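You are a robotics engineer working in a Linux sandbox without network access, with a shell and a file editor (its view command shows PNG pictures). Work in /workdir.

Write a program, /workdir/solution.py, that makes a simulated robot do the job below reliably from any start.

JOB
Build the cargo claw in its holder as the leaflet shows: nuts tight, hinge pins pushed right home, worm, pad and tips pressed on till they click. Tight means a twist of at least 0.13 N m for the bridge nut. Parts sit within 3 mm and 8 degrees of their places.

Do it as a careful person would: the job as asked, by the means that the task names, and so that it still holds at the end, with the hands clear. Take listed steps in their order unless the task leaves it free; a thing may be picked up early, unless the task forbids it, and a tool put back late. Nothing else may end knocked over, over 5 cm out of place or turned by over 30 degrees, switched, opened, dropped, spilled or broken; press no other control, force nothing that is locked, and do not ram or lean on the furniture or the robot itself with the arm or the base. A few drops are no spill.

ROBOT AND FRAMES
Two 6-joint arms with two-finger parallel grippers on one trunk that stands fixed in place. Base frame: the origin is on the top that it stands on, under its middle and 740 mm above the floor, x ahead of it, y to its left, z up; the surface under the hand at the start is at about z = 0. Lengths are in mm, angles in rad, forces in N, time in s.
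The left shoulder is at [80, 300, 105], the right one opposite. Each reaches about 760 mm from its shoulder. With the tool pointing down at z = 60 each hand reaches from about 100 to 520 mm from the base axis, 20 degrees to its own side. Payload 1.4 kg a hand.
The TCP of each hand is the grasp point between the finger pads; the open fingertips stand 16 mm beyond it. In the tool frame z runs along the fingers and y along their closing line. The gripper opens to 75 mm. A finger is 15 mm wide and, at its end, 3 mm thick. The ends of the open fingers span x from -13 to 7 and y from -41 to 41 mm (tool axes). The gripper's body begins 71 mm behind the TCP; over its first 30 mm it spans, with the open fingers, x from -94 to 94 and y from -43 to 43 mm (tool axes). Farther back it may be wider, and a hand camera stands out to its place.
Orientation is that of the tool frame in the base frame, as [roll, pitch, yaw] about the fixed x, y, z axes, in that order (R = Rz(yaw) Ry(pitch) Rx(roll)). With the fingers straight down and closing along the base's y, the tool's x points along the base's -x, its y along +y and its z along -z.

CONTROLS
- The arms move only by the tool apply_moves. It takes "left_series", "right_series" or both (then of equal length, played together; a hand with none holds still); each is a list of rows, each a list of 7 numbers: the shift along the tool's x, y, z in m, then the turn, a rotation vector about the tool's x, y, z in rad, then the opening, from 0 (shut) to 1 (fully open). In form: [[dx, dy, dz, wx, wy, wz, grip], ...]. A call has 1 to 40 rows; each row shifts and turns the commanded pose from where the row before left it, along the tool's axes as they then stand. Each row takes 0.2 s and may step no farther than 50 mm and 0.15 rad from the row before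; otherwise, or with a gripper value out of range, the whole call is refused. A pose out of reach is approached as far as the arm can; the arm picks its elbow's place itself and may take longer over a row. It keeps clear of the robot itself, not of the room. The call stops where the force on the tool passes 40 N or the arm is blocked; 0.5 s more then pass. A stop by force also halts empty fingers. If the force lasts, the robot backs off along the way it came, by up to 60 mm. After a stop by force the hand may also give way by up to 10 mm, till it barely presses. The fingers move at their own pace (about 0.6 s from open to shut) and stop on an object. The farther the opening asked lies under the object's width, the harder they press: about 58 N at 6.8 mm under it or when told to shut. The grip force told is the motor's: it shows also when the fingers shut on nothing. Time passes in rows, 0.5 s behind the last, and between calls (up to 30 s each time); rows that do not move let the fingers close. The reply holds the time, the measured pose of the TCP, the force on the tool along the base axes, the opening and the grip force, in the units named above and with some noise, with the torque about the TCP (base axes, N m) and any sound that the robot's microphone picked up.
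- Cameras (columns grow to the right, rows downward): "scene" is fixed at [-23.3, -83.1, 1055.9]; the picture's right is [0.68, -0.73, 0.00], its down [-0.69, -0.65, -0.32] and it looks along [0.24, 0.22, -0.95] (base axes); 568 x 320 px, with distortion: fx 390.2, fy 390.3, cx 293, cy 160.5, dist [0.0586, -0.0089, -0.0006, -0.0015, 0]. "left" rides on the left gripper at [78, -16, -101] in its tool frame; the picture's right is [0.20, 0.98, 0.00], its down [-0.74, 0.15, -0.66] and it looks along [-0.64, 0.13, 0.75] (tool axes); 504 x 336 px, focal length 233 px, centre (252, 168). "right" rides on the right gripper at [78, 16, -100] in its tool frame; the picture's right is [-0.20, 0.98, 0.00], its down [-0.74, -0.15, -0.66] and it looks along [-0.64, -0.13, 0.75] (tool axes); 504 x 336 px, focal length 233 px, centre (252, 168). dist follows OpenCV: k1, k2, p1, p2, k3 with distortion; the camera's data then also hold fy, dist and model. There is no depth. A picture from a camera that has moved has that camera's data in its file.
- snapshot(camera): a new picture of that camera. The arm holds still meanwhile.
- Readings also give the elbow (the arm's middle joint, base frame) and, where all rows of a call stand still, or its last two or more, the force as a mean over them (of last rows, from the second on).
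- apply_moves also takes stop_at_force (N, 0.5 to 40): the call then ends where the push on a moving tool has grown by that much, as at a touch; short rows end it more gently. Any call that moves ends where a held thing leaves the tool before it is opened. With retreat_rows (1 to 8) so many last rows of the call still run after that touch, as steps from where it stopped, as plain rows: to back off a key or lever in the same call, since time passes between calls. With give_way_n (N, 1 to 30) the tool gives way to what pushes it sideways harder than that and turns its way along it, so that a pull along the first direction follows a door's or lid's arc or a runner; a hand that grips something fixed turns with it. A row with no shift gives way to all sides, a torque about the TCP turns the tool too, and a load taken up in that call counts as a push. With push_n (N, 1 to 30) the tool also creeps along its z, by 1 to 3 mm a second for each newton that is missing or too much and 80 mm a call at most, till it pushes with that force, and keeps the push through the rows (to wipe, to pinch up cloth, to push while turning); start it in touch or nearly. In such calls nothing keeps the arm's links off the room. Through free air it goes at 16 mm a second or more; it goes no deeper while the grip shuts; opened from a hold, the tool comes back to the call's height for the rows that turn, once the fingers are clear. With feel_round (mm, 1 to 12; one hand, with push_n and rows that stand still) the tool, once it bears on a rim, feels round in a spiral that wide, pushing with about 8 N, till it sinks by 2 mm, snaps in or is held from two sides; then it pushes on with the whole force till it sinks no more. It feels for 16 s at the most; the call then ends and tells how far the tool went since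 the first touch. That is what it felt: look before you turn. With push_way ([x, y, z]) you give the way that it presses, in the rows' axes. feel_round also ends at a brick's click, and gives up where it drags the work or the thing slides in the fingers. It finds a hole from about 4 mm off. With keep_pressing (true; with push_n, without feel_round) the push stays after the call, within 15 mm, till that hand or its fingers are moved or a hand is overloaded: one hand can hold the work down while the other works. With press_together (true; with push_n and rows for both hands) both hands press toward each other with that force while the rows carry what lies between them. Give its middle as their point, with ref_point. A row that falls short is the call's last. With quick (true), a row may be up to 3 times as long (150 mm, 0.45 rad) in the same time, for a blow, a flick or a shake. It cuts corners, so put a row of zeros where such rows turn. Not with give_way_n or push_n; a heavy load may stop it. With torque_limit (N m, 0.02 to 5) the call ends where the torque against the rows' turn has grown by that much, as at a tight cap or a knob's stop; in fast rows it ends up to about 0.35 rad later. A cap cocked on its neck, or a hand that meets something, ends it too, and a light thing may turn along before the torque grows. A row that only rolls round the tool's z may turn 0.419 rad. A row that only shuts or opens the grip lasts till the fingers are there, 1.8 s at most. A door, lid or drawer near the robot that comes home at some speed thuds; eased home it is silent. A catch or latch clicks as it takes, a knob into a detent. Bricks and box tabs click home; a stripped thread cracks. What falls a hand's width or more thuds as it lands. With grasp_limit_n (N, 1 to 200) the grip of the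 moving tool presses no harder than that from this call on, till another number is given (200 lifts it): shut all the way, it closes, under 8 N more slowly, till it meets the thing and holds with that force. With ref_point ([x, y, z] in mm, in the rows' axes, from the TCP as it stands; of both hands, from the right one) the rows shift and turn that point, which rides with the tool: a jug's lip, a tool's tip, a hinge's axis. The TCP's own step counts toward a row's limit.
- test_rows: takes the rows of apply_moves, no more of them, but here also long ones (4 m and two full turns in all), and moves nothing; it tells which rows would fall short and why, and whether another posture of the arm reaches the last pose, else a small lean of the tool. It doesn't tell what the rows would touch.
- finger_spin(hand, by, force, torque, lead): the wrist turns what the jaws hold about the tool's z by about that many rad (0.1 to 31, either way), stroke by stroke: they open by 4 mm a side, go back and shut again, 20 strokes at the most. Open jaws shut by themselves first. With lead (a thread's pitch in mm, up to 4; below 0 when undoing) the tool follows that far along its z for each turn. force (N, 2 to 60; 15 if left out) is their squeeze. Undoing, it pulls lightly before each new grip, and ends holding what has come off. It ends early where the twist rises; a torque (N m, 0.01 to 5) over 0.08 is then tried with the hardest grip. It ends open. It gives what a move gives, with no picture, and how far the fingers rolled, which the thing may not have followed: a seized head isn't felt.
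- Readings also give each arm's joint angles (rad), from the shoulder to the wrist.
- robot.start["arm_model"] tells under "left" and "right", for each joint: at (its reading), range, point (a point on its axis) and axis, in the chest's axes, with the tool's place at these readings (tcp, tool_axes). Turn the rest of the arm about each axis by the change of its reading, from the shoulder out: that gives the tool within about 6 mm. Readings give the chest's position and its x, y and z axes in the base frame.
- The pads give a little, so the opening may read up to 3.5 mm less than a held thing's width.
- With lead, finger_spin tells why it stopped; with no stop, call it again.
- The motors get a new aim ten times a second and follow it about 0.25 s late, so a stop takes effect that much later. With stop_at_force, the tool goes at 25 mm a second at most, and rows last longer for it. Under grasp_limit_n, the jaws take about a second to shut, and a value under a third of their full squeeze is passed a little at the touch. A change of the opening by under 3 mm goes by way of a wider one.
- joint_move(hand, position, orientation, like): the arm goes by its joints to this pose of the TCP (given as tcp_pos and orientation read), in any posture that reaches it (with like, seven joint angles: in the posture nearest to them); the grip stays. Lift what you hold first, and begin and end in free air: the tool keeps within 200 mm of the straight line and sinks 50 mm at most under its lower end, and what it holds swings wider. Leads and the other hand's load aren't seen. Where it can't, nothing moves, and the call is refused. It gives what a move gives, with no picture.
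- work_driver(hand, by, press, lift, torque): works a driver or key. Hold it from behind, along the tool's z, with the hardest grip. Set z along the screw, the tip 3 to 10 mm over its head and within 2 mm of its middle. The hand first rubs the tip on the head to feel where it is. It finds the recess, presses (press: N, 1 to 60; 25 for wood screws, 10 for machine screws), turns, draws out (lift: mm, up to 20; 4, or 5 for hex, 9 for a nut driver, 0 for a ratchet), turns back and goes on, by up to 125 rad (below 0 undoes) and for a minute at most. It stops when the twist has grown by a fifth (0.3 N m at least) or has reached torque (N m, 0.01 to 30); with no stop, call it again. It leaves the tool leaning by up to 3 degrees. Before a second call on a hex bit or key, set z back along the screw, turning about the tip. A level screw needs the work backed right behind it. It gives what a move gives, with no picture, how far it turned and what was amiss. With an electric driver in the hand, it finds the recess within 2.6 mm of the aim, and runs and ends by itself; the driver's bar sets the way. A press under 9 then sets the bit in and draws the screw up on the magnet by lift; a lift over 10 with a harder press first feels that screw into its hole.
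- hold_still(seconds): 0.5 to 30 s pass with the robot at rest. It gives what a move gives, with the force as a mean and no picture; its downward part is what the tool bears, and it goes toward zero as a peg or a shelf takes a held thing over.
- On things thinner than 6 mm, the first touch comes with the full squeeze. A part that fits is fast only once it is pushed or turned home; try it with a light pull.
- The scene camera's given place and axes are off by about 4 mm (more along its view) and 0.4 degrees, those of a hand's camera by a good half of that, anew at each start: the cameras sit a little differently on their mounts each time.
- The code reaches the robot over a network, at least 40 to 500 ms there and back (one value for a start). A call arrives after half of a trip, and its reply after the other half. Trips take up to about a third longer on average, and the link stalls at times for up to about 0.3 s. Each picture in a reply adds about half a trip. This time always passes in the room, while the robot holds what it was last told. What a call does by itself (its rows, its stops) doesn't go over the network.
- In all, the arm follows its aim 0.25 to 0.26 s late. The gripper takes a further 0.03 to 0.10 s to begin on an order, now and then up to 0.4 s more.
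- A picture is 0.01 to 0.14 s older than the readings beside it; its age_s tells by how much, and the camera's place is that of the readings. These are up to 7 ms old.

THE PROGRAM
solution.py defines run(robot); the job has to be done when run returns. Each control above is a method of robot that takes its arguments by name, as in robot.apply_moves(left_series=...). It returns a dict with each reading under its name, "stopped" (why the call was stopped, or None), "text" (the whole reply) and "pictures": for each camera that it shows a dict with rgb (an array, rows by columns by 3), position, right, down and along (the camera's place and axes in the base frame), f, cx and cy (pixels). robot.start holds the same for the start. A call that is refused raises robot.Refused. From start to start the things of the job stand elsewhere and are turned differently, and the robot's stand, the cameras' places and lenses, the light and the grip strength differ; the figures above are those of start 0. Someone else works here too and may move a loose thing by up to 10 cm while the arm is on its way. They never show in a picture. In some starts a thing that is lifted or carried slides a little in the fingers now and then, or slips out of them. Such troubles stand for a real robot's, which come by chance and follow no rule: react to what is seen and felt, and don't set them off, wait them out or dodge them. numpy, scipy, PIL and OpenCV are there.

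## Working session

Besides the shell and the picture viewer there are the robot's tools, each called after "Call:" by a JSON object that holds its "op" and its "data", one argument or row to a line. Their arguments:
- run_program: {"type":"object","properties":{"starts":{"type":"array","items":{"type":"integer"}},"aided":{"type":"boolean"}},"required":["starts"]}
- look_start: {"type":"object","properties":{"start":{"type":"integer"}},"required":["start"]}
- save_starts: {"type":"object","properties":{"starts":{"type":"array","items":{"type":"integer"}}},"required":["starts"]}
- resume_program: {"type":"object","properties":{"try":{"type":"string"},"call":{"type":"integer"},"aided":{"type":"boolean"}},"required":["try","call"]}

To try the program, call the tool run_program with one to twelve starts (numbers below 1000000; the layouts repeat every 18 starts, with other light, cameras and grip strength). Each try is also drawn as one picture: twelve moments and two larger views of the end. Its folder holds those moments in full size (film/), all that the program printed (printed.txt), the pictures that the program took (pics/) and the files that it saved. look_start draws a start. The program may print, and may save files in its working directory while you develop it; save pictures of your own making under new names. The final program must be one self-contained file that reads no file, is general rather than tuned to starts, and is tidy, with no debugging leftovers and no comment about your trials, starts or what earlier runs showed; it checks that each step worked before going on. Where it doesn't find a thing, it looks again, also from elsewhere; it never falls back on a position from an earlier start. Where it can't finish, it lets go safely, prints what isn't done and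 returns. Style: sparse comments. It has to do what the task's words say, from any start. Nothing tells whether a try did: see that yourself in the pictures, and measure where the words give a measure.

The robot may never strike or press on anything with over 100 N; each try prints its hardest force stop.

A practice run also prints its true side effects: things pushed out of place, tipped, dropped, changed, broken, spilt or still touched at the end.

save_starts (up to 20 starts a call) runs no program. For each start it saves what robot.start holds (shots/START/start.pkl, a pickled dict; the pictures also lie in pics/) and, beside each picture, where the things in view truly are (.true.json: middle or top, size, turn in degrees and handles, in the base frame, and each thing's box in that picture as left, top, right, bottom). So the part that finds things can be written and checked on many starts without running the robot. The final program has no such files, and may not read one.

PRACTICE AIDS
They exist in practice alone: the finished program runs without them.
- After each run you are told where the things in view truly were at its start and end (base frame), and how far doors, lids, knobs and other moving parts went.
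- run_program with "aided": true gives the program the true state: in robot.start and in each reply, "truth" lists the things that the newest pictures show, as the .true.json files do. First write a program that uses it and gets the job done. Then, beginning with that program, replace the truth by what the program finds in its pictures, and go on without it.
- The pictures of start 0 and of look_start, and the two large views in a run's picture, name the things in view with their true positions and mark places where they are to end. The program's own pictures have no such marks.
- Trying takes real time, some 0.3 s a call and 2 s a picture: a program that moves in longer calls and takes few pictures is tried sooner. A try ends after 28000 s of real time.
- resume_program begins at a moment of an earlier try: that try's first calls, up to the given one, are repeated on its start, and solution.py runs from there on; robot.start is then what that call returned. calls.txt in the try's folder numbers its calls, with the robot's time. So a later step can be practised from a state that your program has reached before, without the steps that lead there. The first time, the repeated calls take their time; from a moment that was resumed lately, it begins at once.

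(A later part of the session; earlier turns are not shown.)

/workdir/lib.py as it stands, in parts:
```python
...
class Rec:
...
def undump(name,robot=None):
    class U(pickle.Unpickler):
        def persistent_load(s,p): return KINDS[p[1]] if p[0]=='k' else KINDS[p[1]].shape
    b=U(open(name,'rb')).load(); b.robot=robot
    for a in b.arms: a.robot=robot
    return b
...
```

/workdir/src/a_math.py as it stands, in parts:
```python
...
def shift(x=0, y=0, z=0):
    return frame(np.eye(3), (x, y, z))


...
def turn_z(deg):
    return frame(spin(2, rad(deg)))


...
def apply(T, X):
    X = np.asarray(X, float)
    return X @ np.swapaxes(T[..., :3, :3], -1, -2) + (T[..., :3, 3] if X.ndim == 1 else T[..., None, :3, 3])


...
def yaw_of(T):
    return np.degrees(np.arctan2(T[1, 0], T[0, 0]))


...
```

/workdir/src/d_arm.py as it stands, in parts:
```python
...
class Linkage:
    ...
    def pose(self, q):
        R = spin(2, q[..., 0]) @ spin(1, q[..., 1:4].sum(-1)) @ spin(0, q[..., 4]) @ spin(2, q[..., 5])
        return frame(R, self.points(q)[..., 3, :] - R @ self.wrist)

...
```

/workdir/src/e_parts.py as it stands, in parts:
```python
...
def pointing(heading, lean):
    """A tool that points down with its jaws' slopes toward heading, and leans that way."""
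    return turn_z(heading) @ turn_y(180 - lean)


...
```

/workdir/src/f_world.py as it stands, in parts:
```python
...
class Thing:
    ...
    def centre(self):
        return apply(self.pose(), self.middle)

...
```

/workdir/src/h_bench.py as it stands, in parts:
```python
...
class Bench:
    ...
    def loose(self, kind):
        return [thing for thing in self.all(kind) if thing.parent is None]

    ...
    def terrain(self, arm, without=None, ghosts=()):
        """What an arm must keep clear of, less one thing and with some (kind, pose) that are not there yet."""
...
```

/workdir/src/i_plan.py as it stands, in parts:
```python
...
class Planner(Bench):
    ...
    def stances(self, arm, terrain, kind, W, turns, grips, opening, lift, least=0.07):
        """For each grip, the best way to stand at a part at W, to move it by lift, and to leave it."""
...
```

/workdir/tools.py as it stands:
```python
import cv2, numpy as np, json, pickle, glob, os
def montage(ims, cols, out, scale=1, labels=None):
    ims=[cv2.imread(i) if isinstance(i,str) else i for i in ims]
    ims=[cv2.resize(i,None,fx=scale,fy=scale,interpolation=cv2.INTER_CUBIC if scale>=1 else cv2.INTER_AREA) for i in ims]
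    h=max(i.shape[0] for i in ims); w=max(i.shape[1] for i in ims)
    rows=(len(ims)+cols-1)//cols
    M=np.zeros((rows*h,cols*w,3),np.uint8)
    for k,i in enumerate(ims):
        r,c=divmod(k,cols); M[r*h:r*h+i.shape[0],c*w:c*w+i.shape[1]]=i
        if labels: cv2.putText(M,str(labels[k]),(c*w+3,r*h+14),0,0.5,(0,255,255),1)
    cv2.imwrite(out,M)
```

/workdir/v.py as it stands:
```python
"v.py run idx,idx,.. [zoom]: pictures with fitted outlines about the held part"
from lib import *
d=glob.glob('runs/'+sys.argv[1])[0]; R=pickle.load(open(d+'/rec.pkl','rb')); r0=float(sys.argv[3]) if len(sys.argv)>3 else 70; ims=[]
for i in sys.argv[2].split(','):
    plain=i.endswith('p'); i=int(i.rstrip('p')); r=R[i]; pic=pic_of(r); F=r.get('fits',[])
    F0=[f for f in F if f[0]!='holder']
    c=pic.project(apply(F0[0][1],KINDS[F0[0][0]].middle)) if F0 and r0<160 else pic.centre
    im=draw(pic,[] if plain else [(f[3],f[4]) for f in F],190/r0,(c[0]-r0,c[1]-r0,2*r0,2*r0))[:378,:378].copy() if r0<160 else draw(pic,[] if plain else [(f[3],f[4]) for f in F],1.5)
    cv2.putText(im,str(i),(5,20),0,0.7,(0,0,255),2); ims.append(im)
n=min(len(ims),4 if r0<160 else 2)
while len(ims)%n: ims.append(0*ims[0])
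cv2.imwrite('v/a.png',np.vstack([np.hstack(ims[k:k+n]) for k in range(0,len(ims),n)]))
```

View /workdir/v/a.png

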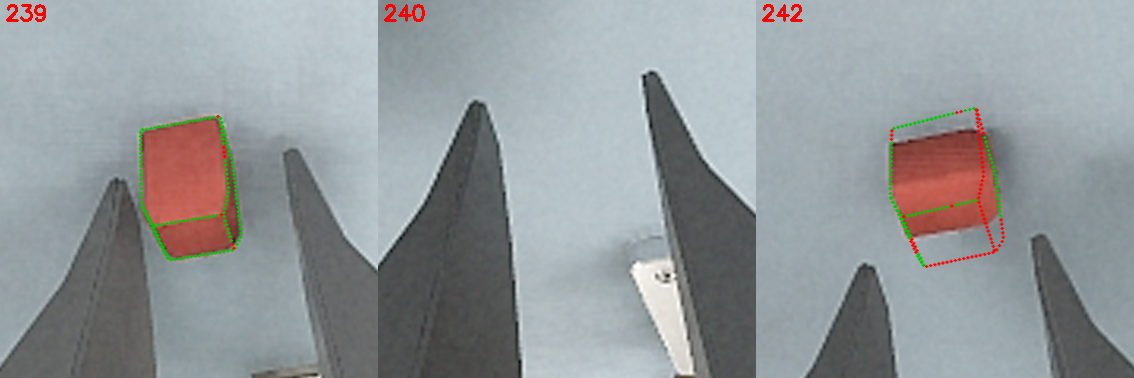

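```bash
cd /workdir && grep -l "slipped out\|left the tool" runs/*/log.txt; for f in $(grep -l "slipped out\|left the tool" runs/*/log.txt); do echo "== $f"; grep -B7 -m1 "slipped out\|left the tool" $f | grep -v nudge | cut -c1-190; done; echo; grep -h "slid" runs/018_*/log.txt | cut -c1-120 | head -40
```

```text
runs/014_start5/log.txt
runs/015_start0/log.txt
runs/015_start5/log.txt
runs/015_start7/log.txt
runs/017_start2/log.txt
runs/017_start7/log.txt
runs/017_start9/log.txt
runs/018_start1/log.txt
runs/018_start9/log.txt
== runs/014_start5/log.txt
    #23 servo:0.19/8.0! 
SETBACK the servo is not where it was
  travel right [10.0]
    NOTE right ['taken']
  travel right [20.0]
    NOTE right ['taken']
  travel right [20.0]
    NOTE right ['heard: thud', 'stopped in row 30 (right hand): the held thing left the tool; the commanded pose is now the measured one']
== runs/015_start0/log.txt
    #288 nut:0.83/1.3 servo:0.46/0.8 nut:0.82/2.0 bush:0.00/0.0! worm:0.87/0.4 bridge:0.75/2.9 holder:0.72/5.6! 
  stroke 1860 1.85 [ 0.01 -0.04  0.12] [ 0.7 -1.5  1.5] 16.0 15.0 [{'centre': [299.0, 134.0, 95.0], 'yaw': -158.0, 'foot_top_z': [88.0, 102.0]}]
    #289 nut:0.82/1.4 servo:0.50/2.1 nut:0.82/1.6 bush:0.00/0.0! worm:0.85/0.5 bridge:0.76/3.0 holder:0.70/5.4! 
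    NOTE left ['stopped in row 39 (left hand): the held thing left the tool; the commanded pose is now the measured one']
== runs/015_start5/log.txt
    #178 servo:0.62/2.1 bush:0.00/0.0! worm:0.84/0.2 nut:0.83/1.2 nut:0.63/3.4 bridge:0.74/2.5 holder:0.75/3.6 
  stroke 1075 1.58 [ 0.04 -0.01  0.08] [2.  1.6 0.8] 16.0 13.4 [{'centre': [298.0, -17.0, 95.0], 'yaw': 62.0, 'foot_top_z': [88.0, 102.0]}]
    #179 servo:0.66/1.6 bush:0.00/0.0! worm:0.84/0.4 nut:0.83/1.2 nut:0.67/2.8 bridge:0.74/3.7 holder:0.72/6.0! 
    NOTE right ['stopped in row 29 (right hand): the held thing left the tool; the commanded pose is now the measured one']
== runs/015_start7/log.txt
    #60 bush:0.83/2.5 
  closed [-0.08  0.36  0.32 -0.15  0.1   0.61] 14.4 53.7 [-0.9  0.   2.6]
    #61 bush:0.83/0.7 [ 1.45 -0.02  9.64]
    #62 bush:0.80/0.6 [ 1.39 -0.03  9.74]
  carry 2.0 [0.69 0.29 1.26 1.4  0.02 0.48] [10. 10. 10. 10. 10. 20. 20. 20. 20. 20.] [ 0.   0.  16.1]
  travel right [5.0, 10.0]
    NOTE right ['stopped in row 12 (right hand): the held thing left the tool; the commanded pose is now the measured one']
== runs/017_start2/log.txt
  swept 27 28 [ 0.01 -0.08  0.05]
  stroke 405 89.07 [ 0.01 -0.08  0.05] [0.3 1.7 1.3] 15.9 35.7 ['true [ 299. -167.   96.] yaw 44.0 z [89.0, 103.0]']
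    crept [ 0.79  1.12  0.21 -0.94 -0.95 -6.9 ]
    #51 holder:0.72/2.6 nut:0.70/2.8! nut:0.70/2.8! 
    NOTE right ['stopped in row 30 (right hand): the held thing left the tool; the commanded pose is now the measured one']
== runs/017_start7/log.txt
  twisted 6 [0.02 0.17 0.15]
  twisted 7 [0.03 0.13 0.21]
  twisted 8 [-0.05  0.07  0.22]
  stroke 462 88.52 [-0.05  0.07  0.22] [-0.6 -1.4  1.3] 15.9 32.4 ['true [299. -67.  96.] yaw -34.0 z [89.0, 103.0]']
    crept [ 1.5   0.62 -0.32  0.16 -2.38 -5.82]
    #58 holder:0.73/3.5 nut:0.76/2.5! nut:0.76/2.5! 
    NOTE right ['stopped in row 18 (right hand): the held thing left the tool; the commanded pose is now the measured one']
== runs/017_start9/log.txt
    #17 servo:0.72/4.2 
  closing [ 0.09  0.06 -0.83 -0.09 -0.46  0.02] ['true [154.  45.  22.] yaw -48.0 z [0.0, 44.0]']
  closed 18.9 51.7 [-0.5  1.1  1.2]
    #18 servo:0.72/3.2 [17.27  0.81 27.94]
  carry 4.2 [-0.73  0.17  1.46  0.98  0.53  0.71] 58 10.0 [ 0.    0.   28.65]
  travel left [5.0, 5.0]
    NOTE left ['stopped in row 17 (left hand): the held thing left the tool; the commanded pose is now the measured one']
== runs/018_start1/log.txt
  closing [ 0.3   1.14  0.32 -0.92 -0.34  0.02] ['true [ 103. -516.   22.] yaw 142.0 z [0.0, 44.0]']
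  closed 39.4 53.9 [-0.3 -0.3  0. ]
    crept [ 0.74  1.54  0.24 -0.41  1.13 -0.13]
    #41 servo:0.81/1.8 [15.95 -9.98 35.32]
  carry 3.9 [-0.24 -0.18  1.74  1.21 -0.13 -0.22] 58 10.0 [ 0.    0.   22.15]
  travel right [5.0, 20.0, 10.0]
    NOTE right ['stopped (right hand): the held thing left the tool; the commanded pose is now the measured one']
== runs/018_start9/log.txt
    #95 finger:0.77/1.2 
  closing [-0.57 -1.38  0.19  0.02 -0.56 -0.06] ['true [511. 178.  61.] yaw 27.0 z [10.0, 111.0]']
  closed 11.3 51.6 [ 0.   0.3 -0.3]
    #96 finger:0.73/1.4 [32.67 -0.38 42.43]
  carry 3.2 [-1.39  0.14  1.62  1.38  0.37  1.75] 10 20.0 [ 0.    0.   66.68]
  travel left [10.0, 5.0]
    NOTE left ['stopped in row 10 (left hand): the held thing left the tool; the commanded pose is now the measured one']

    slid True [-4.01  0.01  1.06  0.24  4.27  0.71] [np.float64(0.57), np.float64(0.58), np.float64(0.57)]
    slid True [ 4.26 -0.5   1.4  -0.15 -1.25 -0.16] [np.float64(0.79), np.float64(0.79), np.float64(0.78)]
    slid True [ 3.86 -0.44  1.38 -0.09 -0.87 -0.43] [np.float64(0.77), np.float64(0.77), np.float64(0.78)]
    slid True [ 3.88 -0.38  1.5   0.11 -0.82 -0.58] [np.float64(0.76), np.float64(0.76), np.float64(0.76)]
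    slid True [ 3.69 -0.34  1.14  0.03 -0.99 -0.53] [np.float64(0.78), np.float64(0.77), np.float64(0.77)]
    slid True [ 3.92 -0.43  1.52  0.02 -0.87 -0.44] [np.float64(0.78), np.float64(0.77), np.float64(0.77)]
    slid True [ 3.81 -0.38  1.46  0.07 -0.77 -0.54] [np.float64(0.78), np.float64(0.78), np.float64(0.78)]
    slid True [-2.59  0.05 -0.47 -0.11  2.77  0.26] [np.float64(0.51), np.float64(0.59), np.float64(0.58)]
    slid True [ 2.38 -0.42  0.28 -0.86 -4.33  0.81] [np.float64(0.51), np.float64(0.56), np.float64(0.54)]
    slid True [ 2.77  0.14 -2.66  0.07 -3.37 -0.28] [np.float64(0.64), np.float64(0.69), np.float64(0.69)]
    slid True [1.88 0.28 1.43 0.13 3.86 1.01] [np.float64(0.79), np.float64(0.81), np.float64(0.79)]
    slid True [-1.    0.97 -1.72 -2.15  2.5   3.95] [np.float64(0.47), np.float64(0.51), np.float64(0.43)]
    slid True [-2.86  1.03 -1.7  -1.83 -8.13  4.99] [np.float64(0.59), np.float64(0.63), np.float64(0.63)]
    slid True [ 0.05 -1.18 -2.93  0.08  2.73 -2.4 ] [np.float64(0.53), np.float64(0.55), np.float64(0.56)]
    slid True [-1.91  0.51  1.29  0.78  3.66  0.  ] [np.float64(0.62), np.float64(0.63), np.float64(0.63)]
    slid True [ 0.05  0.58  1.37 -2.04  0.7   0.  ] [np.float64(0.69), np.float64(0.66), np.float64(0.68)]
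    slid True [-3.46  0.81 -1.69  3.3  -3.47 -8.62] [np.float64(0.61), np.float64(0.74), np.float64(0.75)]
    slid True [ 4.09 -0.26 -4.69 -0.79 -0.71 -0.76] [np.float64(0.47), np.float64(0.68)]
    slid True [ 5.27  0.25 -3.63  0.09 -1.93 -0.39] [np.float64(0.56), np.float64(0.75), np.float64(0.75)]
    slid True [ 3.57  0.28 -6.56  0.15 -1.71  0.49] [np.float64(0.45), np.float64(0.68)]
    slid True [ 0.28  5.73 -0.82  3.08 -0.9   1.91] [np.float64(0.64), np.float64(0.67), np.float64(0.66)]
```

```bash
cd /workdir && sed -n 1,171p src/b_solid.py
```

```text
# ---------------------------------------------------------------- shapes made of convex solids

# Mean and spread of each tint in log brightness, red over blue and green over both, with the table as reference.
TINTS = {
    "table": ((4.92, -0.24, 0.024), (0.17, 0.035, 0.015)), "dark": ((4.05, -0.12, 0), (0.33, 0.08, 0.04)),
    "light": ((5.15, -0.04, 0.01), (0.25, 0.06, 0.02)), "blue": ((4.5, -0.95, -0.02), (0.4, 0.28, 0.07)),
    "purple": ((4.25, -0.43, -0.33), (0.3, 0.12, 0.13)), "red": ((4.4, 0.8, -0.35), (0.25, 0.25, 0.08)),
    "orange": ((4.55, 1.2, 0.12), (0.4, 0.35, 0.1)), "brass": ((4.65, 0.55, 0.07), (0.35, 0.13, 0.05)),
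    "wood": ((4.75, 0.3, 0.06), (0.2, 0.08, 0.025)), "other": ((4.6, 0.3, 0.3), (0.6, 0.9, 0.5)),
}
# Typical colour of each material, whether its brightness can be relied on, and the tints that it may show.
MATERIALS = {
    "table": ((118, 138, 153), 1, "table"), "plate": ((165, 163, 163), 0, "light"), "grey": ((72, 73, 76), 1, "dark"),
    "black": ((42, 42, 43), 1, "dark"), "hole": ((22, 22, 24), 1, "dark blue brass"), "jaw": ((48, 48, 48), 1, "dark"),
    "steel": ((170, 172, 175), 0, "light table"), "post": ((95, 98, 103), 0, "dark light"),
    "brass": ((130, 100, 50), 0, "brass wood"), "red": ((140, 38, 32), 1, "red"),
    "orange": ((170, 82, 14), 1, "orange"), "blue": ((45, 85, 160), 1, "blue"),
    "purple": ((75, 35, 115), 1, "purple"), "cream": ((160, 155, 140), 0, "light"),
    "white": ((160, 159, 153), 0, "light"), "wood": ((140, 112, 75), 0, "wood brass"),
    "bright": ((215, 215, 215), 1, "light"), "mirror": ((130, 145, 158), 0, "table light dark"),
}
MATERIAL = {name: k for k, name in enumerate(MATERIALS)}
CHANNELS = np.array([[1 / 3, 1 / 3, 1 / 3], [0.6, 0, -0.6], [-0.35, 0.7, -0.35]], np.float32)
COLOUR = np.array([colour for colour, _, _ in MATERIALS.values()]) @ CHANNELS.T
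STEADY = np.array([steady for _, steady, _ in MATERIALS.values()], bool)


def tint_set(names):
    return np.array([tint in names.split() for tint in TINTS])


SHOWS = np.array([tint_set(names) for _, _, names in MATERIALS.values()])


def loft(*layers):
    """Vertices of a convex solid from (outline, height) layers."""
    return np.vstack([np.c_[outline, np.full(len(outline), z)] for outline, z in layers])


def circle(r, x=0, y=0, n=24):
    a = np.arange(n) * 2 * np.pi / n
    return np.c_[x + 1.003 * r * np.cos(a), y + 1.003 * r * np.sin(a)]


def rect(x0, x1, y0, y1, r=0):
    if not r:
        return np.array([[x0, y0], [x1, y0], [x1, y1], [x0, y1]], float)
    corners = ((x1 - r, y1 - r), (x0 + r, y1 - r), (x0 + r, y0 + r), (x1 - r, y0 + r))
    return np.array([[x + r * np.cos(a), y + r * np.sin(a)] for k, (x, y) in enumerate(corners)
                     for a in rad(90 * k + np.linspace(0, 90, 5))])


def box(x0, x1, y0, y1, z0, z1, r=0):
    return loft((rect(x0, x1, y0, y1, r), z0), (rect(x0, x1, y0, y1, r), z1))


def rod(r, z0, z1, x=0, y=0):
    return loft((circle(r, x, y), z0), (circle(r, x, y), z1))


def slab(outline, y0, y1):
    """An outline in the x-z plane, drawn out along y."""
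    return loft((np.array(outline, float), y0), (np.array(outline, float), y1))[:, [0, 2, 1]]


def placed(T, solids):
    return [(apply(T, V), material) for V, material in solids]


class Shape:
    """A union of convex solids, with the edges that a camera can see of it."""

    def __init__(self, solids):
        self.solids = solids
        self.V = np.vstack([V for V, _ in solids])
        self.material = np.array([MATERIAL[m] for _, m in solids])
        planes, ends, normals, owner, first = [], [], [], [], 0
        for k, (V, _) in enumerate(solids):
            hull = ConvexHull(V)
            eq = hull.equations
            planes.append(eq[np.unique(eq.round(4) + 0.0, axis=0, return_index=True)[1]])
            for a, b in zip(*np.nonzero(hull.neighbors > np.arange(len(eq))[:, None])):
                pair = eq[[a, hull.neighbors[a, b]], :3]
                if pair[0] @ pair[1] < 0.99999:
                    ends.append(np.delete(hull.simplices[a], b) + first)
                    normals.append(pair)
                    owner.append(k)
            first += len(V)
        self.ends, self.normals, self.owner = np.array(ends), np.array(normals), np.array(owner)
        self.sharp = (self.normals[:, 0] * self.normals[:, 1]).sum(1) < 0.88
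        self.count = np.array([len(p) for p in planes])
        self.first = np.cumsum(self.count) - self.count
        self.planes = np.vstack(planes)
        self.low = np.array([V.min(0) for V, _ in solids])
        self.high = np.array([V.max(0) for V, _ in solids])
        self.middle = (self.low + self.high) / 2
        self.radius = norm(self.high - self.low, axis=1) / 2

    def _faces_of(self, body):
        n = self.count[body]
        starts = np.cumsum(n) - n
        return np.arange(n.sum()) + np.repeat(self.first[body] - starts, n), n, starts

    def cast(self, T, rays):
        """Depth, solid and normal of the first hits of camera rays; T places the shape in the camera."""
        eye, D = -T[:3, :3].T @ T[:3, 3], rays @ T[:3, :3]
        C = self.middle - eye
        reach = np.sqrt(np.maximum((C * C).sum(1) - self.radius ** 2, 0))
        reach[reach == 0] = -np.inf
        ray, body = np.nonzero((D / norm(D, axis=1)[:, None]) @ C.T > reach)
        depth, solid, normal = np.full(len(D), np.inf), np.zeros(len(D), int), np.zeros((len(D), 3))
        if not len(ray):
            return depth, solid, normal
        face, n, starts = self._faces_of(body)
        slope = np.einsum("ij,ij->i", self.planes[face, :3], np.repeat(D[ray], n, axis=0)) + 1e-12
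        t = -(self.planes[:, :3] @ eye + self.planes[:, 3])[face] / slope
        enter = np.where(slope < 0, t, -np.inf)
        near = np.maximum.reduceat(enter, starts)
        far = np.minimum.reduceat(np.where(slope > 0, t, np.inf), starts)
        entry = np.maximum.reduceat(np.where(enter == np.repeat(near, n), face, 0), starts)
        hit = np.flatnonzero((near < far) & (near > 5))
        hit = hit[np.argsort(-near[hit])]
        depth[ray[hit]], solid[ray[hit]] = near[hit], body[hit]
        normal[ray[hit]] = self.planes[entry[hit], :3] @ T[:3, :3].T
        return depth, solid, normal

    def distances(self, X, limit=20.0):
        """Signed distances of points from the shape (never overestimated), up to limit."""
        least = np.full(len(X), limit)
        near = np.flatnonzero(((X > self.low.min(0) - limit) & (X < self.high.max(0) + limit)).all(1))
        outside = norm(np.maximum(np.maximum(self.low - X[near, None], X[near, None] - self.high), 0), axis=2)
        point, body = np.nonzero(outside < limit)
        if len(point):
            face, n, starts = self._faces_of(body)
            d = np.einsum("ij,ij->i", self.planes[face, :3], np.repeat(X[near[point]], n, axis=0)) + self.planes[face, 3]
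            d = np.maximum.reduceat(d, starts)
            np.minimum.at(least, near[point], np.where(d > 0, np.maximum(d, outside[point, body]), d))
        return least

    def edge_points(self, T, focal, step):
        """Edge numbers and fractions of points about step pixels apart on edges that face the camera."""
        eye = -T[:3, :3].T @ T[:3, 3]
        A, B = self.V[self.ends[:, 0]], self.V[self.ends[:, 1]]
        front = np.einsum("ekj,ej->ek", self.normals, eye - A) > 0
        edge = np.flatnonzero((front[:, 0] != front[:, 1]) | (front[:, 0] & self.sharp))
        view = (A[edge] + B[edge]) / 2 - eye
        length = focal * norm(np.cross(B[edge] - A[edge], view), axis=1) / (view * view).sum(1)
        n = np.floor(np.minimum(length / step, 200) + edge * 0.618 % 1).astype(int)
        k = np.arange(n.sum()) - np.repeat(np.cumsum(n) - n, n)
        return np.repeat(edge, n), (k + 0.5) / np.repeat(n, n)


def lathe(*layers, x=0, y=0):
    """A convex body of revolution from (radius, height) pairs."""
    return loft(*[(circle(r, x, y), z) for r, z in layers])


def square(half):
    return rect(-half, half, -half, half)


def surface(solids, step):
    """Points about step apart on the surfaces of solids."""
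    points = [V for V, _ in solids]
    for V, _ in solids:
        for a, b, c in V[ConvexHull(V).simplices]:
            n = int(1.5 * max(norm(a - b), norm(b - c), norm(c - a)) / step) + 1
            i, j = np.triu_indices(n + 1)
            points.append(a + np.outer(i / n, b - a) + np.outer(1 - j / n, c - a))
    X = np.vstack(points)
    return X[np.unique(np.round(X / step), axis=0, return_index=True)[1]]
```

```bash
cd /workdir && for d in runs/018_start* runs/017_start*; do echo $d $(stat -c %y $d/start.pkl | cut -c12-19) $(stat -c %y $d/log.txt | cut -c12-19) $(grep ^END $d/log.txt) calls $(wc -l < $d/calls.txt); done; cat fake.py | head -70
```

```text
runs/018_start0 20:30:35 21:36:55 END 2152.8 257 cpu 258 rss 262 calls 1148
runs/018_start1 20:31:46 21:34:31 END 1926.7 303 cpu 185 rss 248 calls 1247
runs/018_start11 20:31:10 21:31:01 END 1883.0 268 cpu 228 rss 253 calls 1240
runs/018_start13 20:31:11 21:47:19 END 2151.3 260 cpu 225 rss 266 calls 1265
runs/018_start14 20:30:35 21:36:21 END 2030.5 252 cpu 248 rss 252 calls 1204
runs/018_start15 20:30:35 21:28:57 END 1957.2 188 cpu 241 rss 257 calls 948
runs/018_start16 20:31:11 21:29:24 END 1774.8 235 cpu 212 rss 246 calls 1115
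runs/018_start2 20:31:46 21:23:09 END 1553.0 195 cpu 184 rss 246 calls 917
runs/018_start3 20:31:44 21:39:34 END 2097.6 250 cpu 236 rss 247 calls 1199
runs/018_start5 20:31:46 21:40:22 END 2100.4 254 cpu 224 rss 254 calls 1211
runs/018_start7 20:30:35 21:30:42 END 1759.0 234 cpu 210 rss 247 calls 1102
runs/018_start9 20:31:02 21:09:51 END 1209.8 147 cpu 170 rss 246 calls 705
runs/017_start0 19:28:51 19:42:48 END 648.8 104 cpu 59 rss 209 calls 363
runs/017_start10 19:28:42 19:47:32 END 836.9 76 cpu 44 rss 203 calls 344
runs/017_start11 19:28:20 19:37:49 END 446.4 71 cpu 53 rss 197 calls 272
runs/017_start13 19:27:51 19:56:01 END 1087.9 154 cpu 93 rss 207 calls 641
runs/017_start14 19:27:51 19:44:03 END 659.3 109 cpu 54 rss 212 calls 413
runs/017_start2 19:28:20 19:45:19 END 747.0 69 cpu 36 rss 201 calls 344
runs/017_start3 19:28:47 19:39:41 END 529.0 85 cpu 52 rss 199 calls 315
runs/017_start4 19:27:51 19:39:34 END 534.5 100 cpu 54 rss 210 calls 352
runs/017_start5 19:27:51 19:44:30 END 729.7 69 cpu 37 rss 197 calls 321
runs/017_start7 19:28:20 19:45:45 END 739.7 73 cpu 47 rss 204 calls 365
runs/017_start8 19:28:21 19:40:16 END 586.9 86 cpu 58 rss 201 calls 310
runs/017_start9 19:28:45 19:39:08 END 641.2 97 cpu 83 rss 182 calls 256
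"offline check of planning logic: perfect arm, no pictures"
import lib
from lib import *
import traceback,resource
RNG=np.random.default_rng(0)
class Sim:
    class Refused(Exception): pass
    def __init__(s,n): s.start=Fake(n).start; s.clock=0; s.truth=None; s.calls=0
    def test_rows(s,**k): return dict(text='every row is in reach')
CUR=dict(seat=None,stop=0,nut=0)
def fake_send(a,aims,opening=None,**o):
    a.opening=a.opening if opening is None else opening
    aims=a.spaced(aims); a.robot.clock+=0.2*len(aims)+0.8; a.clock=a.robot.clock; a.aim=aims[-1]; a.note(a.link.pose(a.aim)); a.force=np.zeros(3); a.moment=np.zeros(3)
    seat=CUR['seat']
    if a.held and seat:
        off=B.offset(a.held,seat)
        if norm(off[:2])<12:
            if off[2]>CUR['stop']+1.5 and CUR.get('hit'): CUR.update(stop=0,hit=False)
            if off[2]<CUR['stop']:
                a.note(a.link.pose(a.joints_for(moved(a.tool(),seat.way()*(off[2]-CUR['stop']))))); a.force=-5*seat.way(); CUR['hit']=True
                if CUR['stop']==0 and seat.clicks: a.clicks+=1
    if a.opening==0:
        a.width=B.mv.width-1
        if not a.held:
            CUR['nut']+=len(aims)
            if CUR['nut']>290: a.moment[2]=0.3
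    else: a.width=a.opening
    a.squeeze=58*(a.opening==0)
    return True
class F: shown=1; good=True; score=.8; surprise=0; alike=True; change=np.zeros(6)
class FV:
    def __init__(s,arm,things): s.arm=arm; arm.robot.clock+=0.5
    def measure(s,t,*a,**k): FITS.append((t,F)); return F
    def sees(s,*a): return True
    def fit(s,*a): return F
    def take(s,*a): pass
def push(a,f,p,rows=3): a.send([a.joints_for(moved(a.tool(),unit(f)*1.2))]*4)
Arm.push=push; Arm.strain_for=lambda a,*k:np.zeros(6)
Arm.send=fake_send; Arm.shut=lambda a,n=0:a.wait(2,0); Arm.sync=lambda a,q:None; Arm.lead=lambda a,c,q:0*c
lib.View=FV; lib.show=lambda *a:None; Bench.look=lambda b,arm:FV(arm,[])
KEEP=("MOVE","SETBACK","TIGHTEN")+tuple(sys.argv[2:])
lib.log=lambda *a:print(*a) if str(a[0]).startswith(KEEP) else None
oa=Handler.approach
def approach(b,m,o): b.mv=m; CUR.update(seat=None,nut=0); oa(b,m,o)
Handler.approach=approach
oc=Handler.carry
def carry(b,arm,seat): CUR['seat']=None; s=oc(b,arm,seat); CUR.update(seat=seat,stop=(seat.gate.depth if seat.gate else 0)*(RNG.random()<0.3),hit=False); return s
Handler.carry=carry
L=pickle.load(open('/workdir/layouts.pkl','rb'))
def setup(n):
    global B
    B=Job(Sim(n)); things,B.table,e=L[n]; B.ends=[min(e[0],-430),max(e[1],430)]; B.seen[:]=True
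    for a in B.arms: a.lens=inv(a.link.pose(a.q))@camera_pose(B.robot.start['pictures'][a.name]); a.read=lambda r:None; a.send([B.parked(a)],12)
    for k,T in things: B.things.append(Thing(B.belief,KINDS[k],T,spread(1,1)))
    B.holder,B.rack=B.all(HOLDER)[0],B.all(RACK)[0]
    B.belief.P*=0.003
    return B
if __name__=='__main__':
  for n in map(int,sys.argv[1].split(',')):
    print('=====',n); t0=time.time(); setup(n)
    try: B.build_drive(); B.build_fingers(); B.finish()
    except Exception: print(traceback.format_exc()[-900:])
    print('clock',B.robot.clock,'cpu',time.time()-t0,'rss',resource.getrusage(0).ru_maxrss/1000)
```

```bash
cd /workdir && cat t9.py; cat > t11.py <<'E'
from lib import *
for run,xy in (('018_start0',(151,361)),('018_start15',(170,281))):
    b=undump(f'runs/{run}/end.pkl'); b.shunned=[]
    part=min(b.loose(PIN),key=lambda p:norm(p.centre()[:2]-xy)); print(run,part.centre(),yaw_of(part.pose()),[a.name for a in b.hands])
    for arm in b.arms:
        ter=b.terrain(arm,part)
        for yaw in (0,-30,30):
          for hd in (0,180):
            leans=list(range(-40,51,10))
            G=np.array([shift(-14,0,3.8)@turn_z(yaw)@pointing(hd,l)@shift(*-PINCH) for l in leans])
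            st=b.stances(arm,ter,PIN,part.pose(),PIN.turns,G,26,UP*22)
            o=[]
            for l,g,s in zip(leans,G,st):
                if np.isfinite(s.cost):
                    T=part.pose()@s.turn@g; near=norm(apply(T,HAND_BODY)[:,:2]-arm.link.base[:2],axis=1).min(); o.append('%d:%.1f/%.0f'%(l,s.cost,near))
            print(' ',arm.name,yaw,hd,' '.join(o))
E
OMP_NUM_THREADS=1 python t11.py
```

```text
from lib import *
for n in (0,15):
    b=undump(f'runs/018_start{n}/end.pkl')
    print(n,[p.centre().round() for p in b.loose(PIN)],[round(yaw_of(p.pose())) for p in b.loose(PIN)])
    for nm,T,p in b.shunned:
        a=b.arms[nm=='right']; q=a.joints_for(T); P=apply(T,HAND_BODY)
        print(' ',nm,p,T[:3,3].round(),'z',T[:3,2].round(1),'q',q.round(2),'foot',norm(P[:,:2]-a.link.base[:2],axis=1).min().round(),'mast',norm(P[:,:2],axis=1).min().round())
018_start0 [151.38 360.87   5.7 ] 28.039841077442638 ['right', 'left']
  left 0 0 -40:2.1/84 -30:3.1/59
  left 0 180 
  left -30 0 -40:2.5/70 -30:6.7/47
  left -30 180 
  left 30 0 -40:4.0/77 -30:6.7/52
  left 30 180 
  right 0 0 
  right 0 180 
  right -30 0 
  right -30 180 
  right 30 0 
  right 30 180 
018_start15 [170.   281.37   5.7 ] 1.3296584419415005 ['right', 'left']
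  left 0 0 -40:2.9/84 -30:3.7/60
  left 0 180 
  left -30 0 -40:2.8/82 -30:3.2/57
  left -30 180 
  left 30 0 -40:2.7/69 -30:6.7/49
  left 30 180 
  right 0 0 
  right 0 180 
  right -30 0 
  right -30 180 
  right 30 0 
  right 30 180 
```

```bash
cd /workdir && grep -n "blocked\|passed its limit\|pop" runs/018_start13/log.txt | cut -c1-60; L=$(grep -n "passed its limit" runs/018_start13/log.txt | head -1 | cut -d: -f1); sed -n "$((L-22)),$((L+8))p" runs/018_start13/log.txt | grep -v "nudge\|crept" | cut -c1-170; echo; L=$(grep -n "blocked" runs/018_start7/log.txt | head -1 | cut -d: -f1); head -$L runs/018_start7/log.txt | grep ^MOVE | tail -1; sed -n "$((L-9)),$((L+10))p" runs/018_start7/log.txt | grep -v "nudge\|crept" | cut -c1-170; L=$(grep -n "pop" runs/018_start13/log.txt | head -1 | cut -d: -f1); sed -n "$((L-5)),$((L+3))p" runs/018_start13/log.txt | cut -c1-170
```

```text
570:    NOTE left ['heard: pop']
915:    NOTE right ['stopped in row 4 (right hand): the arm 
917:    NOTE right ['stopped in row 7 (right hand): the arm 
953:    NOTE left ['stopped in row 4 (left hand): the arm wa
955:    NOTE left ['stopped in row 7 (left hand): the arm wa
1198:    NOTE right ['stopped in row 4 (right hand): the for
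1385:    NOTE right ['stopped in row 1 (right hand): the for
MOVE 1941 tip right 2.7 [ 317. -111.   10.] -> [360.  -4. 141.] lean 25 [ 0.  0. 11.] [ 0.    0.   25.72]
  travel right [10.0, 10.0]
    #234 tip:0.76/0.7 
    #235 tip:0.81/1.1 
  closing [ 0.97  1.06 -0.16  0.25 -0.02  0.34] []
  closed 13.9 56.8 [-0.6 -0.6  0.4]
    #236 tip:0.82/1.0 [ 5.59 -0.02  9.58]
  carry 3.5 [ 0.8   0.38  0.91  1.4   0.05 -0.03] 21.2 10.003453051050997 [ 0.    0.   25.88]
  travel right [5.0, 13.126141383212362]
    #237 tip:0.81/1.0 holder:0.66/1.9 finger:0.42/8.2! [ 5.59 -0.    9.59]
    #238 tip:0.80/1.0 holder:0.69/1.6 finger:0.56/7.5! [ 5.63 -0.    9.57]
    align [ 1.39  0.4  13.91] [0. 0.] 0.48 [0.09 0.   0.06] [1.1 1.5 0.5]
    align [ 0.41  0.37 13.69] [0. 0.] 0.91 [-0.12 -0.24 -0.09] [ 0.6  0.1 -0.1]
  aligned 1968 0 [ 0.41  0.37 13.69] []
      advance [ 0.  18.5  0.   0.   0.   0. ] [ 1.  11.4  1.7  0.7  0.3 -1.2]
  pressed False [0.09 0.34 8.91] [-0.1  0.   0.1] 0
  pressed False [ 1.4  -0.17  7.94] [ 0.6 -0.8  7.8] 0
  pressed False [0.59 0.91 9.52] [ 1.1  1.1 13.3] 0
  pressed False [ 2.65 -1.11  9.47] [ 0.2 -0.8 17.2] 0
  pressed True [ 6.92 -6.4   0.12] [ 0.1  0.3 21.5] 0
    NOTE right ['stopped in row 4 (right hand): the force on the tool passed its limit at 40 N (the readings are from after the stop); the commanded pose is now the measu
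  pressed True [ 6.33 -8.13 -5.16] [0.1 0.8 4.4] 0
    #239 tip:0.81/1.5 holder:0.66/4.0 finger:0.24/3.0! [ 5.64 -0.02  9.46]
  bearing [ 6.36 -9.6  -6.19] [1.11 1.01 0.72] [460.8 243.3] []
  learnt [ 6.25 -9.44 -6.25]
    align [ 6.25 -9.44 -6.25] [0. 0.] 0.00 [ 3.98 -2.48  0.78] [0.1 0.8 4.4]
    #240 tip:0.82/1.2 holder:0.62/1.6 finger:0.12/2.5! [ 5.54 -0.03  9.51]

MOVE 1413 pin right 2.8 [223. 173.   6.] -> [ 351. -107.   64.] lean 30 [-21.    0.    3.8] [ 0.   0.  18.8]
    align [ 0.36  0.63 24.71] [0. 0.] 0.85 [-0.52  0.28 -0.26] [ 1.3  1.1 -0.2]
  aligned 1510 1 [ 0.36  0.63 24.71] ['true [ 331. -126.   62.] yaw -45.0 z [55.0, 69.0]']
      advance [  0.   11.3   0.  -28.6  -6.1   0. ] [ -1.    7.8  -0.8 -14.9  -6.2  -1.7]
  pressed False [ 0.38  0.96 21.5 ] [-0.9 -1.2  0.5] 0
  pressed True [-0.99  1.05 16.02] [-0.5 -1.8 -5.2] 0
  pressed True [-0.47  1.24  6.72] [-1.5 -1.5 -0.3] 0
  pressed False [-0.53  0.86  5.1 ] [-3.  -3.2  1. ] 0
  pressed False [-0.76  0.54  5.01] [-5.1 -4.2 -2.2] 0
  pressed False [-0.6  -1.47  6.08] [-7.9 -6.9 -6.4] 0
    NOTE right ['stopped in row 4 (right hand): the arm was blocked (hand on something outside); the commanded pose is now the measured one']
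  pressed True [-0.67  3.12  2.26] [-2.5 -3.6  1.3] 0
  pressed False [-0.14  1.92  3.38] [-4.3 -3.7  1.3] 0
    NOTE right ['stopped in row 7 (right hand): the arm was blocked (hand on something outside); the commanded pose is now the measured one']
  pressed True [-0.75  3.4   1.81] [-2.1 -3.3  2. ] 0
  pressed False [-0.13  1.53  3.9 ] [-4.1 -3.6  0.3] 0
    NOTE right ['stopped in row 7 (right hand): the arm was blocked (hand on something outside); the commanded pose is now the measured one']
  pressed True [-0.31  3.36  2.21] [-2.  -2.7  1.8] 0
  pressed False [-0.19  1.46  3.78] [-3.6 -3.7  0.4] 0
    NOTE right ['stopped in row 7 (right hand): the arm was blocked (hand on something outside); the commanded pose is now the measured one']
    #197 pin:0.87/0.9 holder:0.62/8.3! [-15.77   0.05  10.54]
  aligned 1030 0 [-0.22 -0.43  9.61] ['true [323.  34. 108.] yaw -41.0 z [100.0, 116.0]']
      advance [ 0.  22.9  0.   0.   0.   0. ] [-0.2  9.9  2.4 -1.9 -0.9  1.5]
  pressed False [-0.25 -0.1   5.58] [-0.7  0.5  2.5] 0
    NOTE left ['heard: snap']
  pressed True [ 2.87 -2.18  2.87] [ 2.  -0.5  6.9] 1
    NOTE left ['heard: pop']
    NOTE left ['heard: snap']
  check 0.76 0.76 -0.9
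    #113 pad:0.76/1.5 holder:0.71/2.4 
```

```bash
cd /workdir && grep -n -B12 "cannot be made out" runs/018_start15/log.txt | grep -v "nudge\|crept" | cut -c1-170; grep -B6 -A3 "no free way\|finger was lost" runs/018_start11/log.txt | cut -c1-170
```

```text
528-    #109 finger:0.60/1.3 
531-  closing [ 0.49 -0.48 -0.47  0.03 -0.09 -0.03] ['true [124.   5.  51.] yaw -90.0 z [0.0, 101.0]']
532-  closed 11.3 51.7 [0.9 0.  1. ]
534-    #110 finger:0.59/5.0 [-0.43 -0.11 51.6 ]
535-  carry 3.1 [ 0.68 -0.07  1.49  1.39 -0.07 -0.08] 55.5 10.0 [ 0.    0.   68.58]
536-  travel right [10.0, 5.0]
538-    #111 finger:0.54/1.4! holder:0.64/3.0 [-0.42 -0.11 51.59]
539-    #112 finger:0.54/1.4! holder:0.63/1.9 [-0.42 -0.11 51.59]
540:SETBACK 1214 the finger cannot be made out in the hand
--
625-    #130 finger:0.70/3.3 
629-  closing [-0.61 -0.59 -0.01 -0.17 -0.08 -0.04] ['true [123. -93.  51.] yaw -60.0 z [0.0, 101.0]']
630-  closed 11.3 51.3 [-0.5  0.   0.2]
632-    #131 finger:0.58/3.4 [-1.03 -0.69 62.84]
633-  carry 2.8 [ 0.67 -0.09  1.47  1.42 -0.08 -0.08] 55.5 10.0 [ 0.    0.   58.54]
634-  travel right [10.0, 10.0]
635-    #132 finger:0.51/2.0! holder:0.64/3.7 [-1.01 -0.69 62.83]
636-    #133 finger:0.51/2.0! holder:0.64/2.2 [-1.01 -0.69 62.83]
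637:SETBACK 1388 the finger cannot be made out in the hand
      nudge [ 0.   8.5  0.   0.  10.1  3.2] [ 0.9  8.   1.9 -1.9  1.9  0.8]
      nudge [ 0.   0.   0.   0.  11.8  5.2] [ 0.2 -0.8 -1.   1.1  8.2  4.8]
  closing [ 0.36 -0.84  0.27 -0.76  0.14 -0.32] ['true [ 547. -475.   16.] yaw 116.0 z [0.0, 32.0]']
  closed 21.8 55.8 [0.7 0.3 0.3]
    #44 worm:0.62/3.0 [ 9.65 -0.38  7.82]
  carry 2.3 [ 0.85 -0.14  1.92  0.68  0.4   0.48] 36.5 10.0 [ 0.    0.   36.76]
SETBACK 249 there is no free way
  carry 1.7 [-0.86 -0.31  2.31  1.26 -0.78 -1.64] 10 20.0 [ 0.    0.   36.76]
  travel right [0.0, 10.0, 2.5]
    #45 worm:0.62/2.2 holder:0.45/2.2! [ 9.81 -0.45  7.85]
--
  released 1349 finger True [-0.03 -0.07 -0.03  0.21 -1.13 -0.04] ['true [356. -99. 102.] yaw -45.0 z [51.0, 152.0]']
CHECKPOINT 863 1348.7 cpu 126
MOVE 1349 finger left 2.5 [380.  96.  60.] -> [295. -35.  52.] lean 25 [17.  0. 51.] [ 0.    0.   66.96]
  travel left [11.448277887112376]
    #180 finger:0.48/6.4 
    #181 finger:0.44/6.5! 
SETBACK 1358 the finger was lost from sight
MOVE 1362 finger left 2.6 [379.  95.  60.] -> [295. -35.  52.] lean 25 [21.  0. 60.] [ 0.    0.   57.98]
  travel left [14.18568995296364]
    #182 finger:0.42/5.4! 
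```

```bash
cd /workdir && cat > t10.py <<'E'
from lib import *
R=Rec('runs/018_start13')
last=None
for i,r in enumerate(R.rec):
    o=[(t['name'][-3:],t['centre'],t['yaw'],t['foot_top_z']) for t in r['truth'] or [] if ('finger' in t['name'] or 'pin' in t['name']) and norm(np.array(t['centre'][:2])-[360,-5])<42 and t['centre'][2]>40]
    if o and o!=last: print(i,r['h'],r['tag'],round(r['clock']),o); last=o
E
python t10.py | cut -c1-200 | head -40; grep ^MOVE runs/018_start13/log.txt | tail -13 | cut -c1-130; python v.py 018_start13 237,238 110
```

```text
155 left sight 1375 [('ger', [356.0, 3.0, 154.0], -46.0, [103.0, 205.0])]
156 left sight 1384 [('ger', [359.0, -2.0, 124.0], -46.0, [74.0, 175.0])]
157 left sight 1392 [('ger', [357.0, 0.0, 107.0], -46.0, [56.0, 158.0])]
158 left sight 1394 [('ger', [356.0, 1.0, 107.0], -46.0, [56.0, 158.0])]
159 left sight 1401 [('ger', [356.0, 1.0, 101.0], -46.0, [51.0, 152.0])]
160 left release 1407 [('ger', [357.0, 1.0, 102.0], -46.0, [51.0, 152.0])]
171 left sight 1496 [('ger', [357.0, 2.0, 102.0], -45.0, [51.0, 152.0])]
175 left sight 1519 [('ger', [357.0, 3.0, 102.0], -45.0, [51.0, 153.0])]
176 left release 1525 [('ger', [357.0, 1.0, 102.0], -45.0, [51.0, 152.0])]
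186 right sight 1605 [('pin', [327.0, -29.0, 63.0], -45.0, [56.0, 70.0]), ('ger', [357.0, 1.0, 102.0], -45.0, [51.0, 152.0])]
187 right sight 1628 [('pin', [345.0, -12.0, 64.0], -45.0, [57.0, 72.0]), ('ger', [360.0, 4.0, 102.0], -44.0, [51.0, 153.0])]
188 right release 1633 [('pin', [345.0, -14.0, 62.0], -41.0, [52.0, 71.0]), ('ger', [361.0, 1.0, 102.0], -44.0, [50.0, 155.0])]
194 left sight 1689 [('pin', [345.0, -14.0, 61.0], -42.0, [52.0, 71.0]), ('ger', [361.0, -2.0, 102.0], -44.0, [49.0, 156.0])]
201 left sight 1737 [('pin', [344.0, -14.0, 62.0], -42.0, [52.0, 72.0]), ('ger', [360.0, -2.0, 103.0], -44.0, [49.0, 156.0])]
202 left sight 1740 [('pin', [345.0, -14.0, 61.0], -42.0, [52.0, 71.0]), ('ger', [361.0, -2.0, 102.0], -44.0, [49.0, 156.0])]
203 left sight 1748 [('pin', [344.0, -14.0, 62.0], -42.0, [52.0, 72.0]), ('ger', [361.0, -2.0, 103.0], -44.0, [49.0, 156.0])]
204 left release 1753 [('pin', [345.0, -14.0, 61.0], -42.0, [52.0, 71.0]), ('ger', [361.0, -2.0, 102.0], -44.0, [49.0, 156.0])]
217 right release 1855 [('pin', [345.0, -15.0, 61.0], -42.0, [52.0, 71.0]), ('ger', [361.0, -2.0, 102.0], -44.0, [49.0, 156.0])]
223 right sight 1893 [('pin', [345.0, -15.0, 61.0], -42.0, [52.0, 71.0]), ('ger', [361.0, -1.0, 102.0], -44.0, [49.0, 156.0])]
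225 right sight 1899 [('pin', [344.0, -15.0, 61.0], -42.0, [52.0, 71.0]), ('ger', [361.0, -1.0, 102.0], -44.0, [49.0, 156.0])]
239 right sight 1979 [('pin', [344.0, -14.0, 61.0], -47.0, [51.0, 71.0]), ('ger', [366.0, -6.0, 102.0], -44.0, [46.0, 159.0])]
240 right sight 1982 [('pin', [344.0, -14.0, 61.0], -47.0, [51.0, 71.0]), ('ger', [365.0, -5.0, 102.0], -44.0, [46.0, 159.0])]
241 right sight 1988 [('pin', [344.0, -14.0, 61.0], -47.0, [51.0, 71.0]), ('ger', [365.0, -6.0, 102.0], -44.0, [46.0, 159.0])]
242 right sight 1991 [('pin', [344.0, -14.0, 61.0], -47.0, [52.0, 71.0]), ('ger', [364.0, -3.0, 102.0], -44.0, [47.0, 158.0])]
243 right sight 2006 [('pin', [344.0, -14.0, 61.0], -47.0, [51.0, 71.0]), ('ger', [365.0, -7.0, 102.0], -44.0, [45.0, 159.0])]
244 right sight 2009 [('pin', [344.0, -14.0, 61.0], -47.0, [51.0, 71.0]), ('ger', [365.0, -5.0, 102.0], -44.0, [46.0, 159.0])]
245 right sight 2015 [('pin', [344.0, -14.0, 61.0], -48.0, [51.0, 71.0]), ('ger', [365.0, -5.0, 102.0], -44.0, [46.0, 159.0])]
246 right sight 2018 [('pin', [344.0, -14.0, 61.0], -47.0, [52.0, 71.0]), ('ger', [364.0, -3.0, 102.0], -44.0, [47.0, 158.0])]
247 right sight 2032 [('pin', [344.0, -14.0, 61.0], -48.0, [51.0, 71.0]), ('ger', [366.0, -6.0, 102.0], -44.0, [45.0, 159.0])]
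248 right sight 2035 [('pin', [343.0, -14.0, 61.0], -48.0, [51.0, 71.0]), ('ger', [365.0, -5.0, 102.0], -44.0, [46.0, 159.0])]
249 right sight 2050 [('pin', [343.0, -14.0, 61.0], -48.0, [51.0, 71.0]), ('ger', [364.0, -7.0, 102.0], -44.0, [46.0, 159.0])]
250 right sight 2055 [('pin', [343.0, -14.0, 61.0], -48.0, [52.0, 71.0]), ('ger', [364.0, -3.0, 102.0], -44.0, [47.0, 158.0])]
252 right sight 2079 [('pin', [343.0, -14.0, 61.0], -48.0, [51.0, 71.0]), ('ger', [366.0, -6.0, 102.0], -44.0, [46.0, 159.0])]
253 right sight 2083 [('pin', [343.0, -14.0, 61.0], -48.0, [51.0, 71.0]), ('ger', [365.0, -5.0, 102.0], -44.0, [46.0, 159.0])]
255 right sight 2108 [('pin', [343.0, -14.0, 61.0], -48.0, [51.0, 71.0]), ('ger', [364.0, -7.0, 102.0], -44.0, [46.0, 159.0])]
256 right sight 2111 [('pin', [343.0, -14.0, 61.0], -48.0, [51.0, 71.0]), ('ger', [365.0, -6.0, 102.0], -44.0, [46.0, 159.0])]
257 right sight 2125 [('pin', [343.0, -14.0, 61.0], -48.0, [51.0, 71.0]), ('ger', [364.0, -7.0, 102.0], -44.0, [46.0, 159.0])]
258 right sight 2128 [('pin', [343.0, -14.0, 61.0], -48.0, [51.0, 71.0]), ('ger', [364.0, -3.0, 102.0], -44.0, [47.0, 158.0])]
259 right sight 2145 [('pin', [343.0, -14.0, 61.0], -49.0, [51.0, 71.0]), ('ger', [366.0, -6.0, 102.0], -44.0, [45.0, 159.0])]
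MOVE 1247 finger left 4.8 [358. 301.  60.] -> [125.   5.   0.] lean 15 [11.  0. 42.] [ 0.    0.   75.22]
MOVE 1300 finger right 2.7 [124.   6.  51.] -> [292.  -1.  52.] lean 25 [17.  0. 51.] [ 0.    0.   66.72]
MOVE 1351 finger left 2.8 [342. 246.  60.] -> [357.  -2.  52.] lean 25 [17.  0. 51.] [ 0.    0.   66.84]
MOVE 1407 pin left 8.3 [238. 331.   6.] -> [125. -95.   6.] lean 20 [-14.    0.    3.8] [ 0.    0.   17.74]
MOVE 1460 pin left 4.6 [126. -97.   6.] -> [367.  54.  64.] lean 10 [-21.    0.    3.8] [ 0.    0.   17.75]
MOVE 1525 pin left 9.7 [175. 219.   6.] -> [125. -95.   6.] lean 20 [-14.    0.    3.8] [ 0.    0.   17.74]
MOVE 1577 pin right 5.4 [125. -97.   6.] -> [348. -11.  64.] lean 30 [-18.    0.    3.8] [ 0.   0.  18.8]
MOVE 1644 pin left 3.4 [341. 164.   6.] -> [283.   8.  64.] lean 30 [-21.    0.    3.8] [ 0.   0.  18.8]
MOVE 1694 pin left 2.1 [146. 132.   6.] -> [301.  73.  64.] lean 5 [-18.    0.    3.8] [ 0.    0.   17.35]
MOVE 1766 tip right 3.3 [489. -85.  10.] -> [359.  66. 141.] lean 30 [ 0.  0. 11.] [ 0.   0.  25.9]
MOVE 1811 tip right 2.8 [ 436. -175.   10.] -> [289.  68. 141.] lean 30 [ 0.  0. 11.] [ 0.   0.  25.9]
MOVE 1855 tip right 2.7 [ 518. -239.   10.] -> [287.  -5. 141.] lean 25 [ 0.  0. 11.] [ 0.    0.   25.72]
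MOVE 1941 tip right 2.7 [ 317. -111.   10.] -> [360.  -4. 141.] lean 25 [ 0.  0. 11.] [ 0.    0.   25.72]
```

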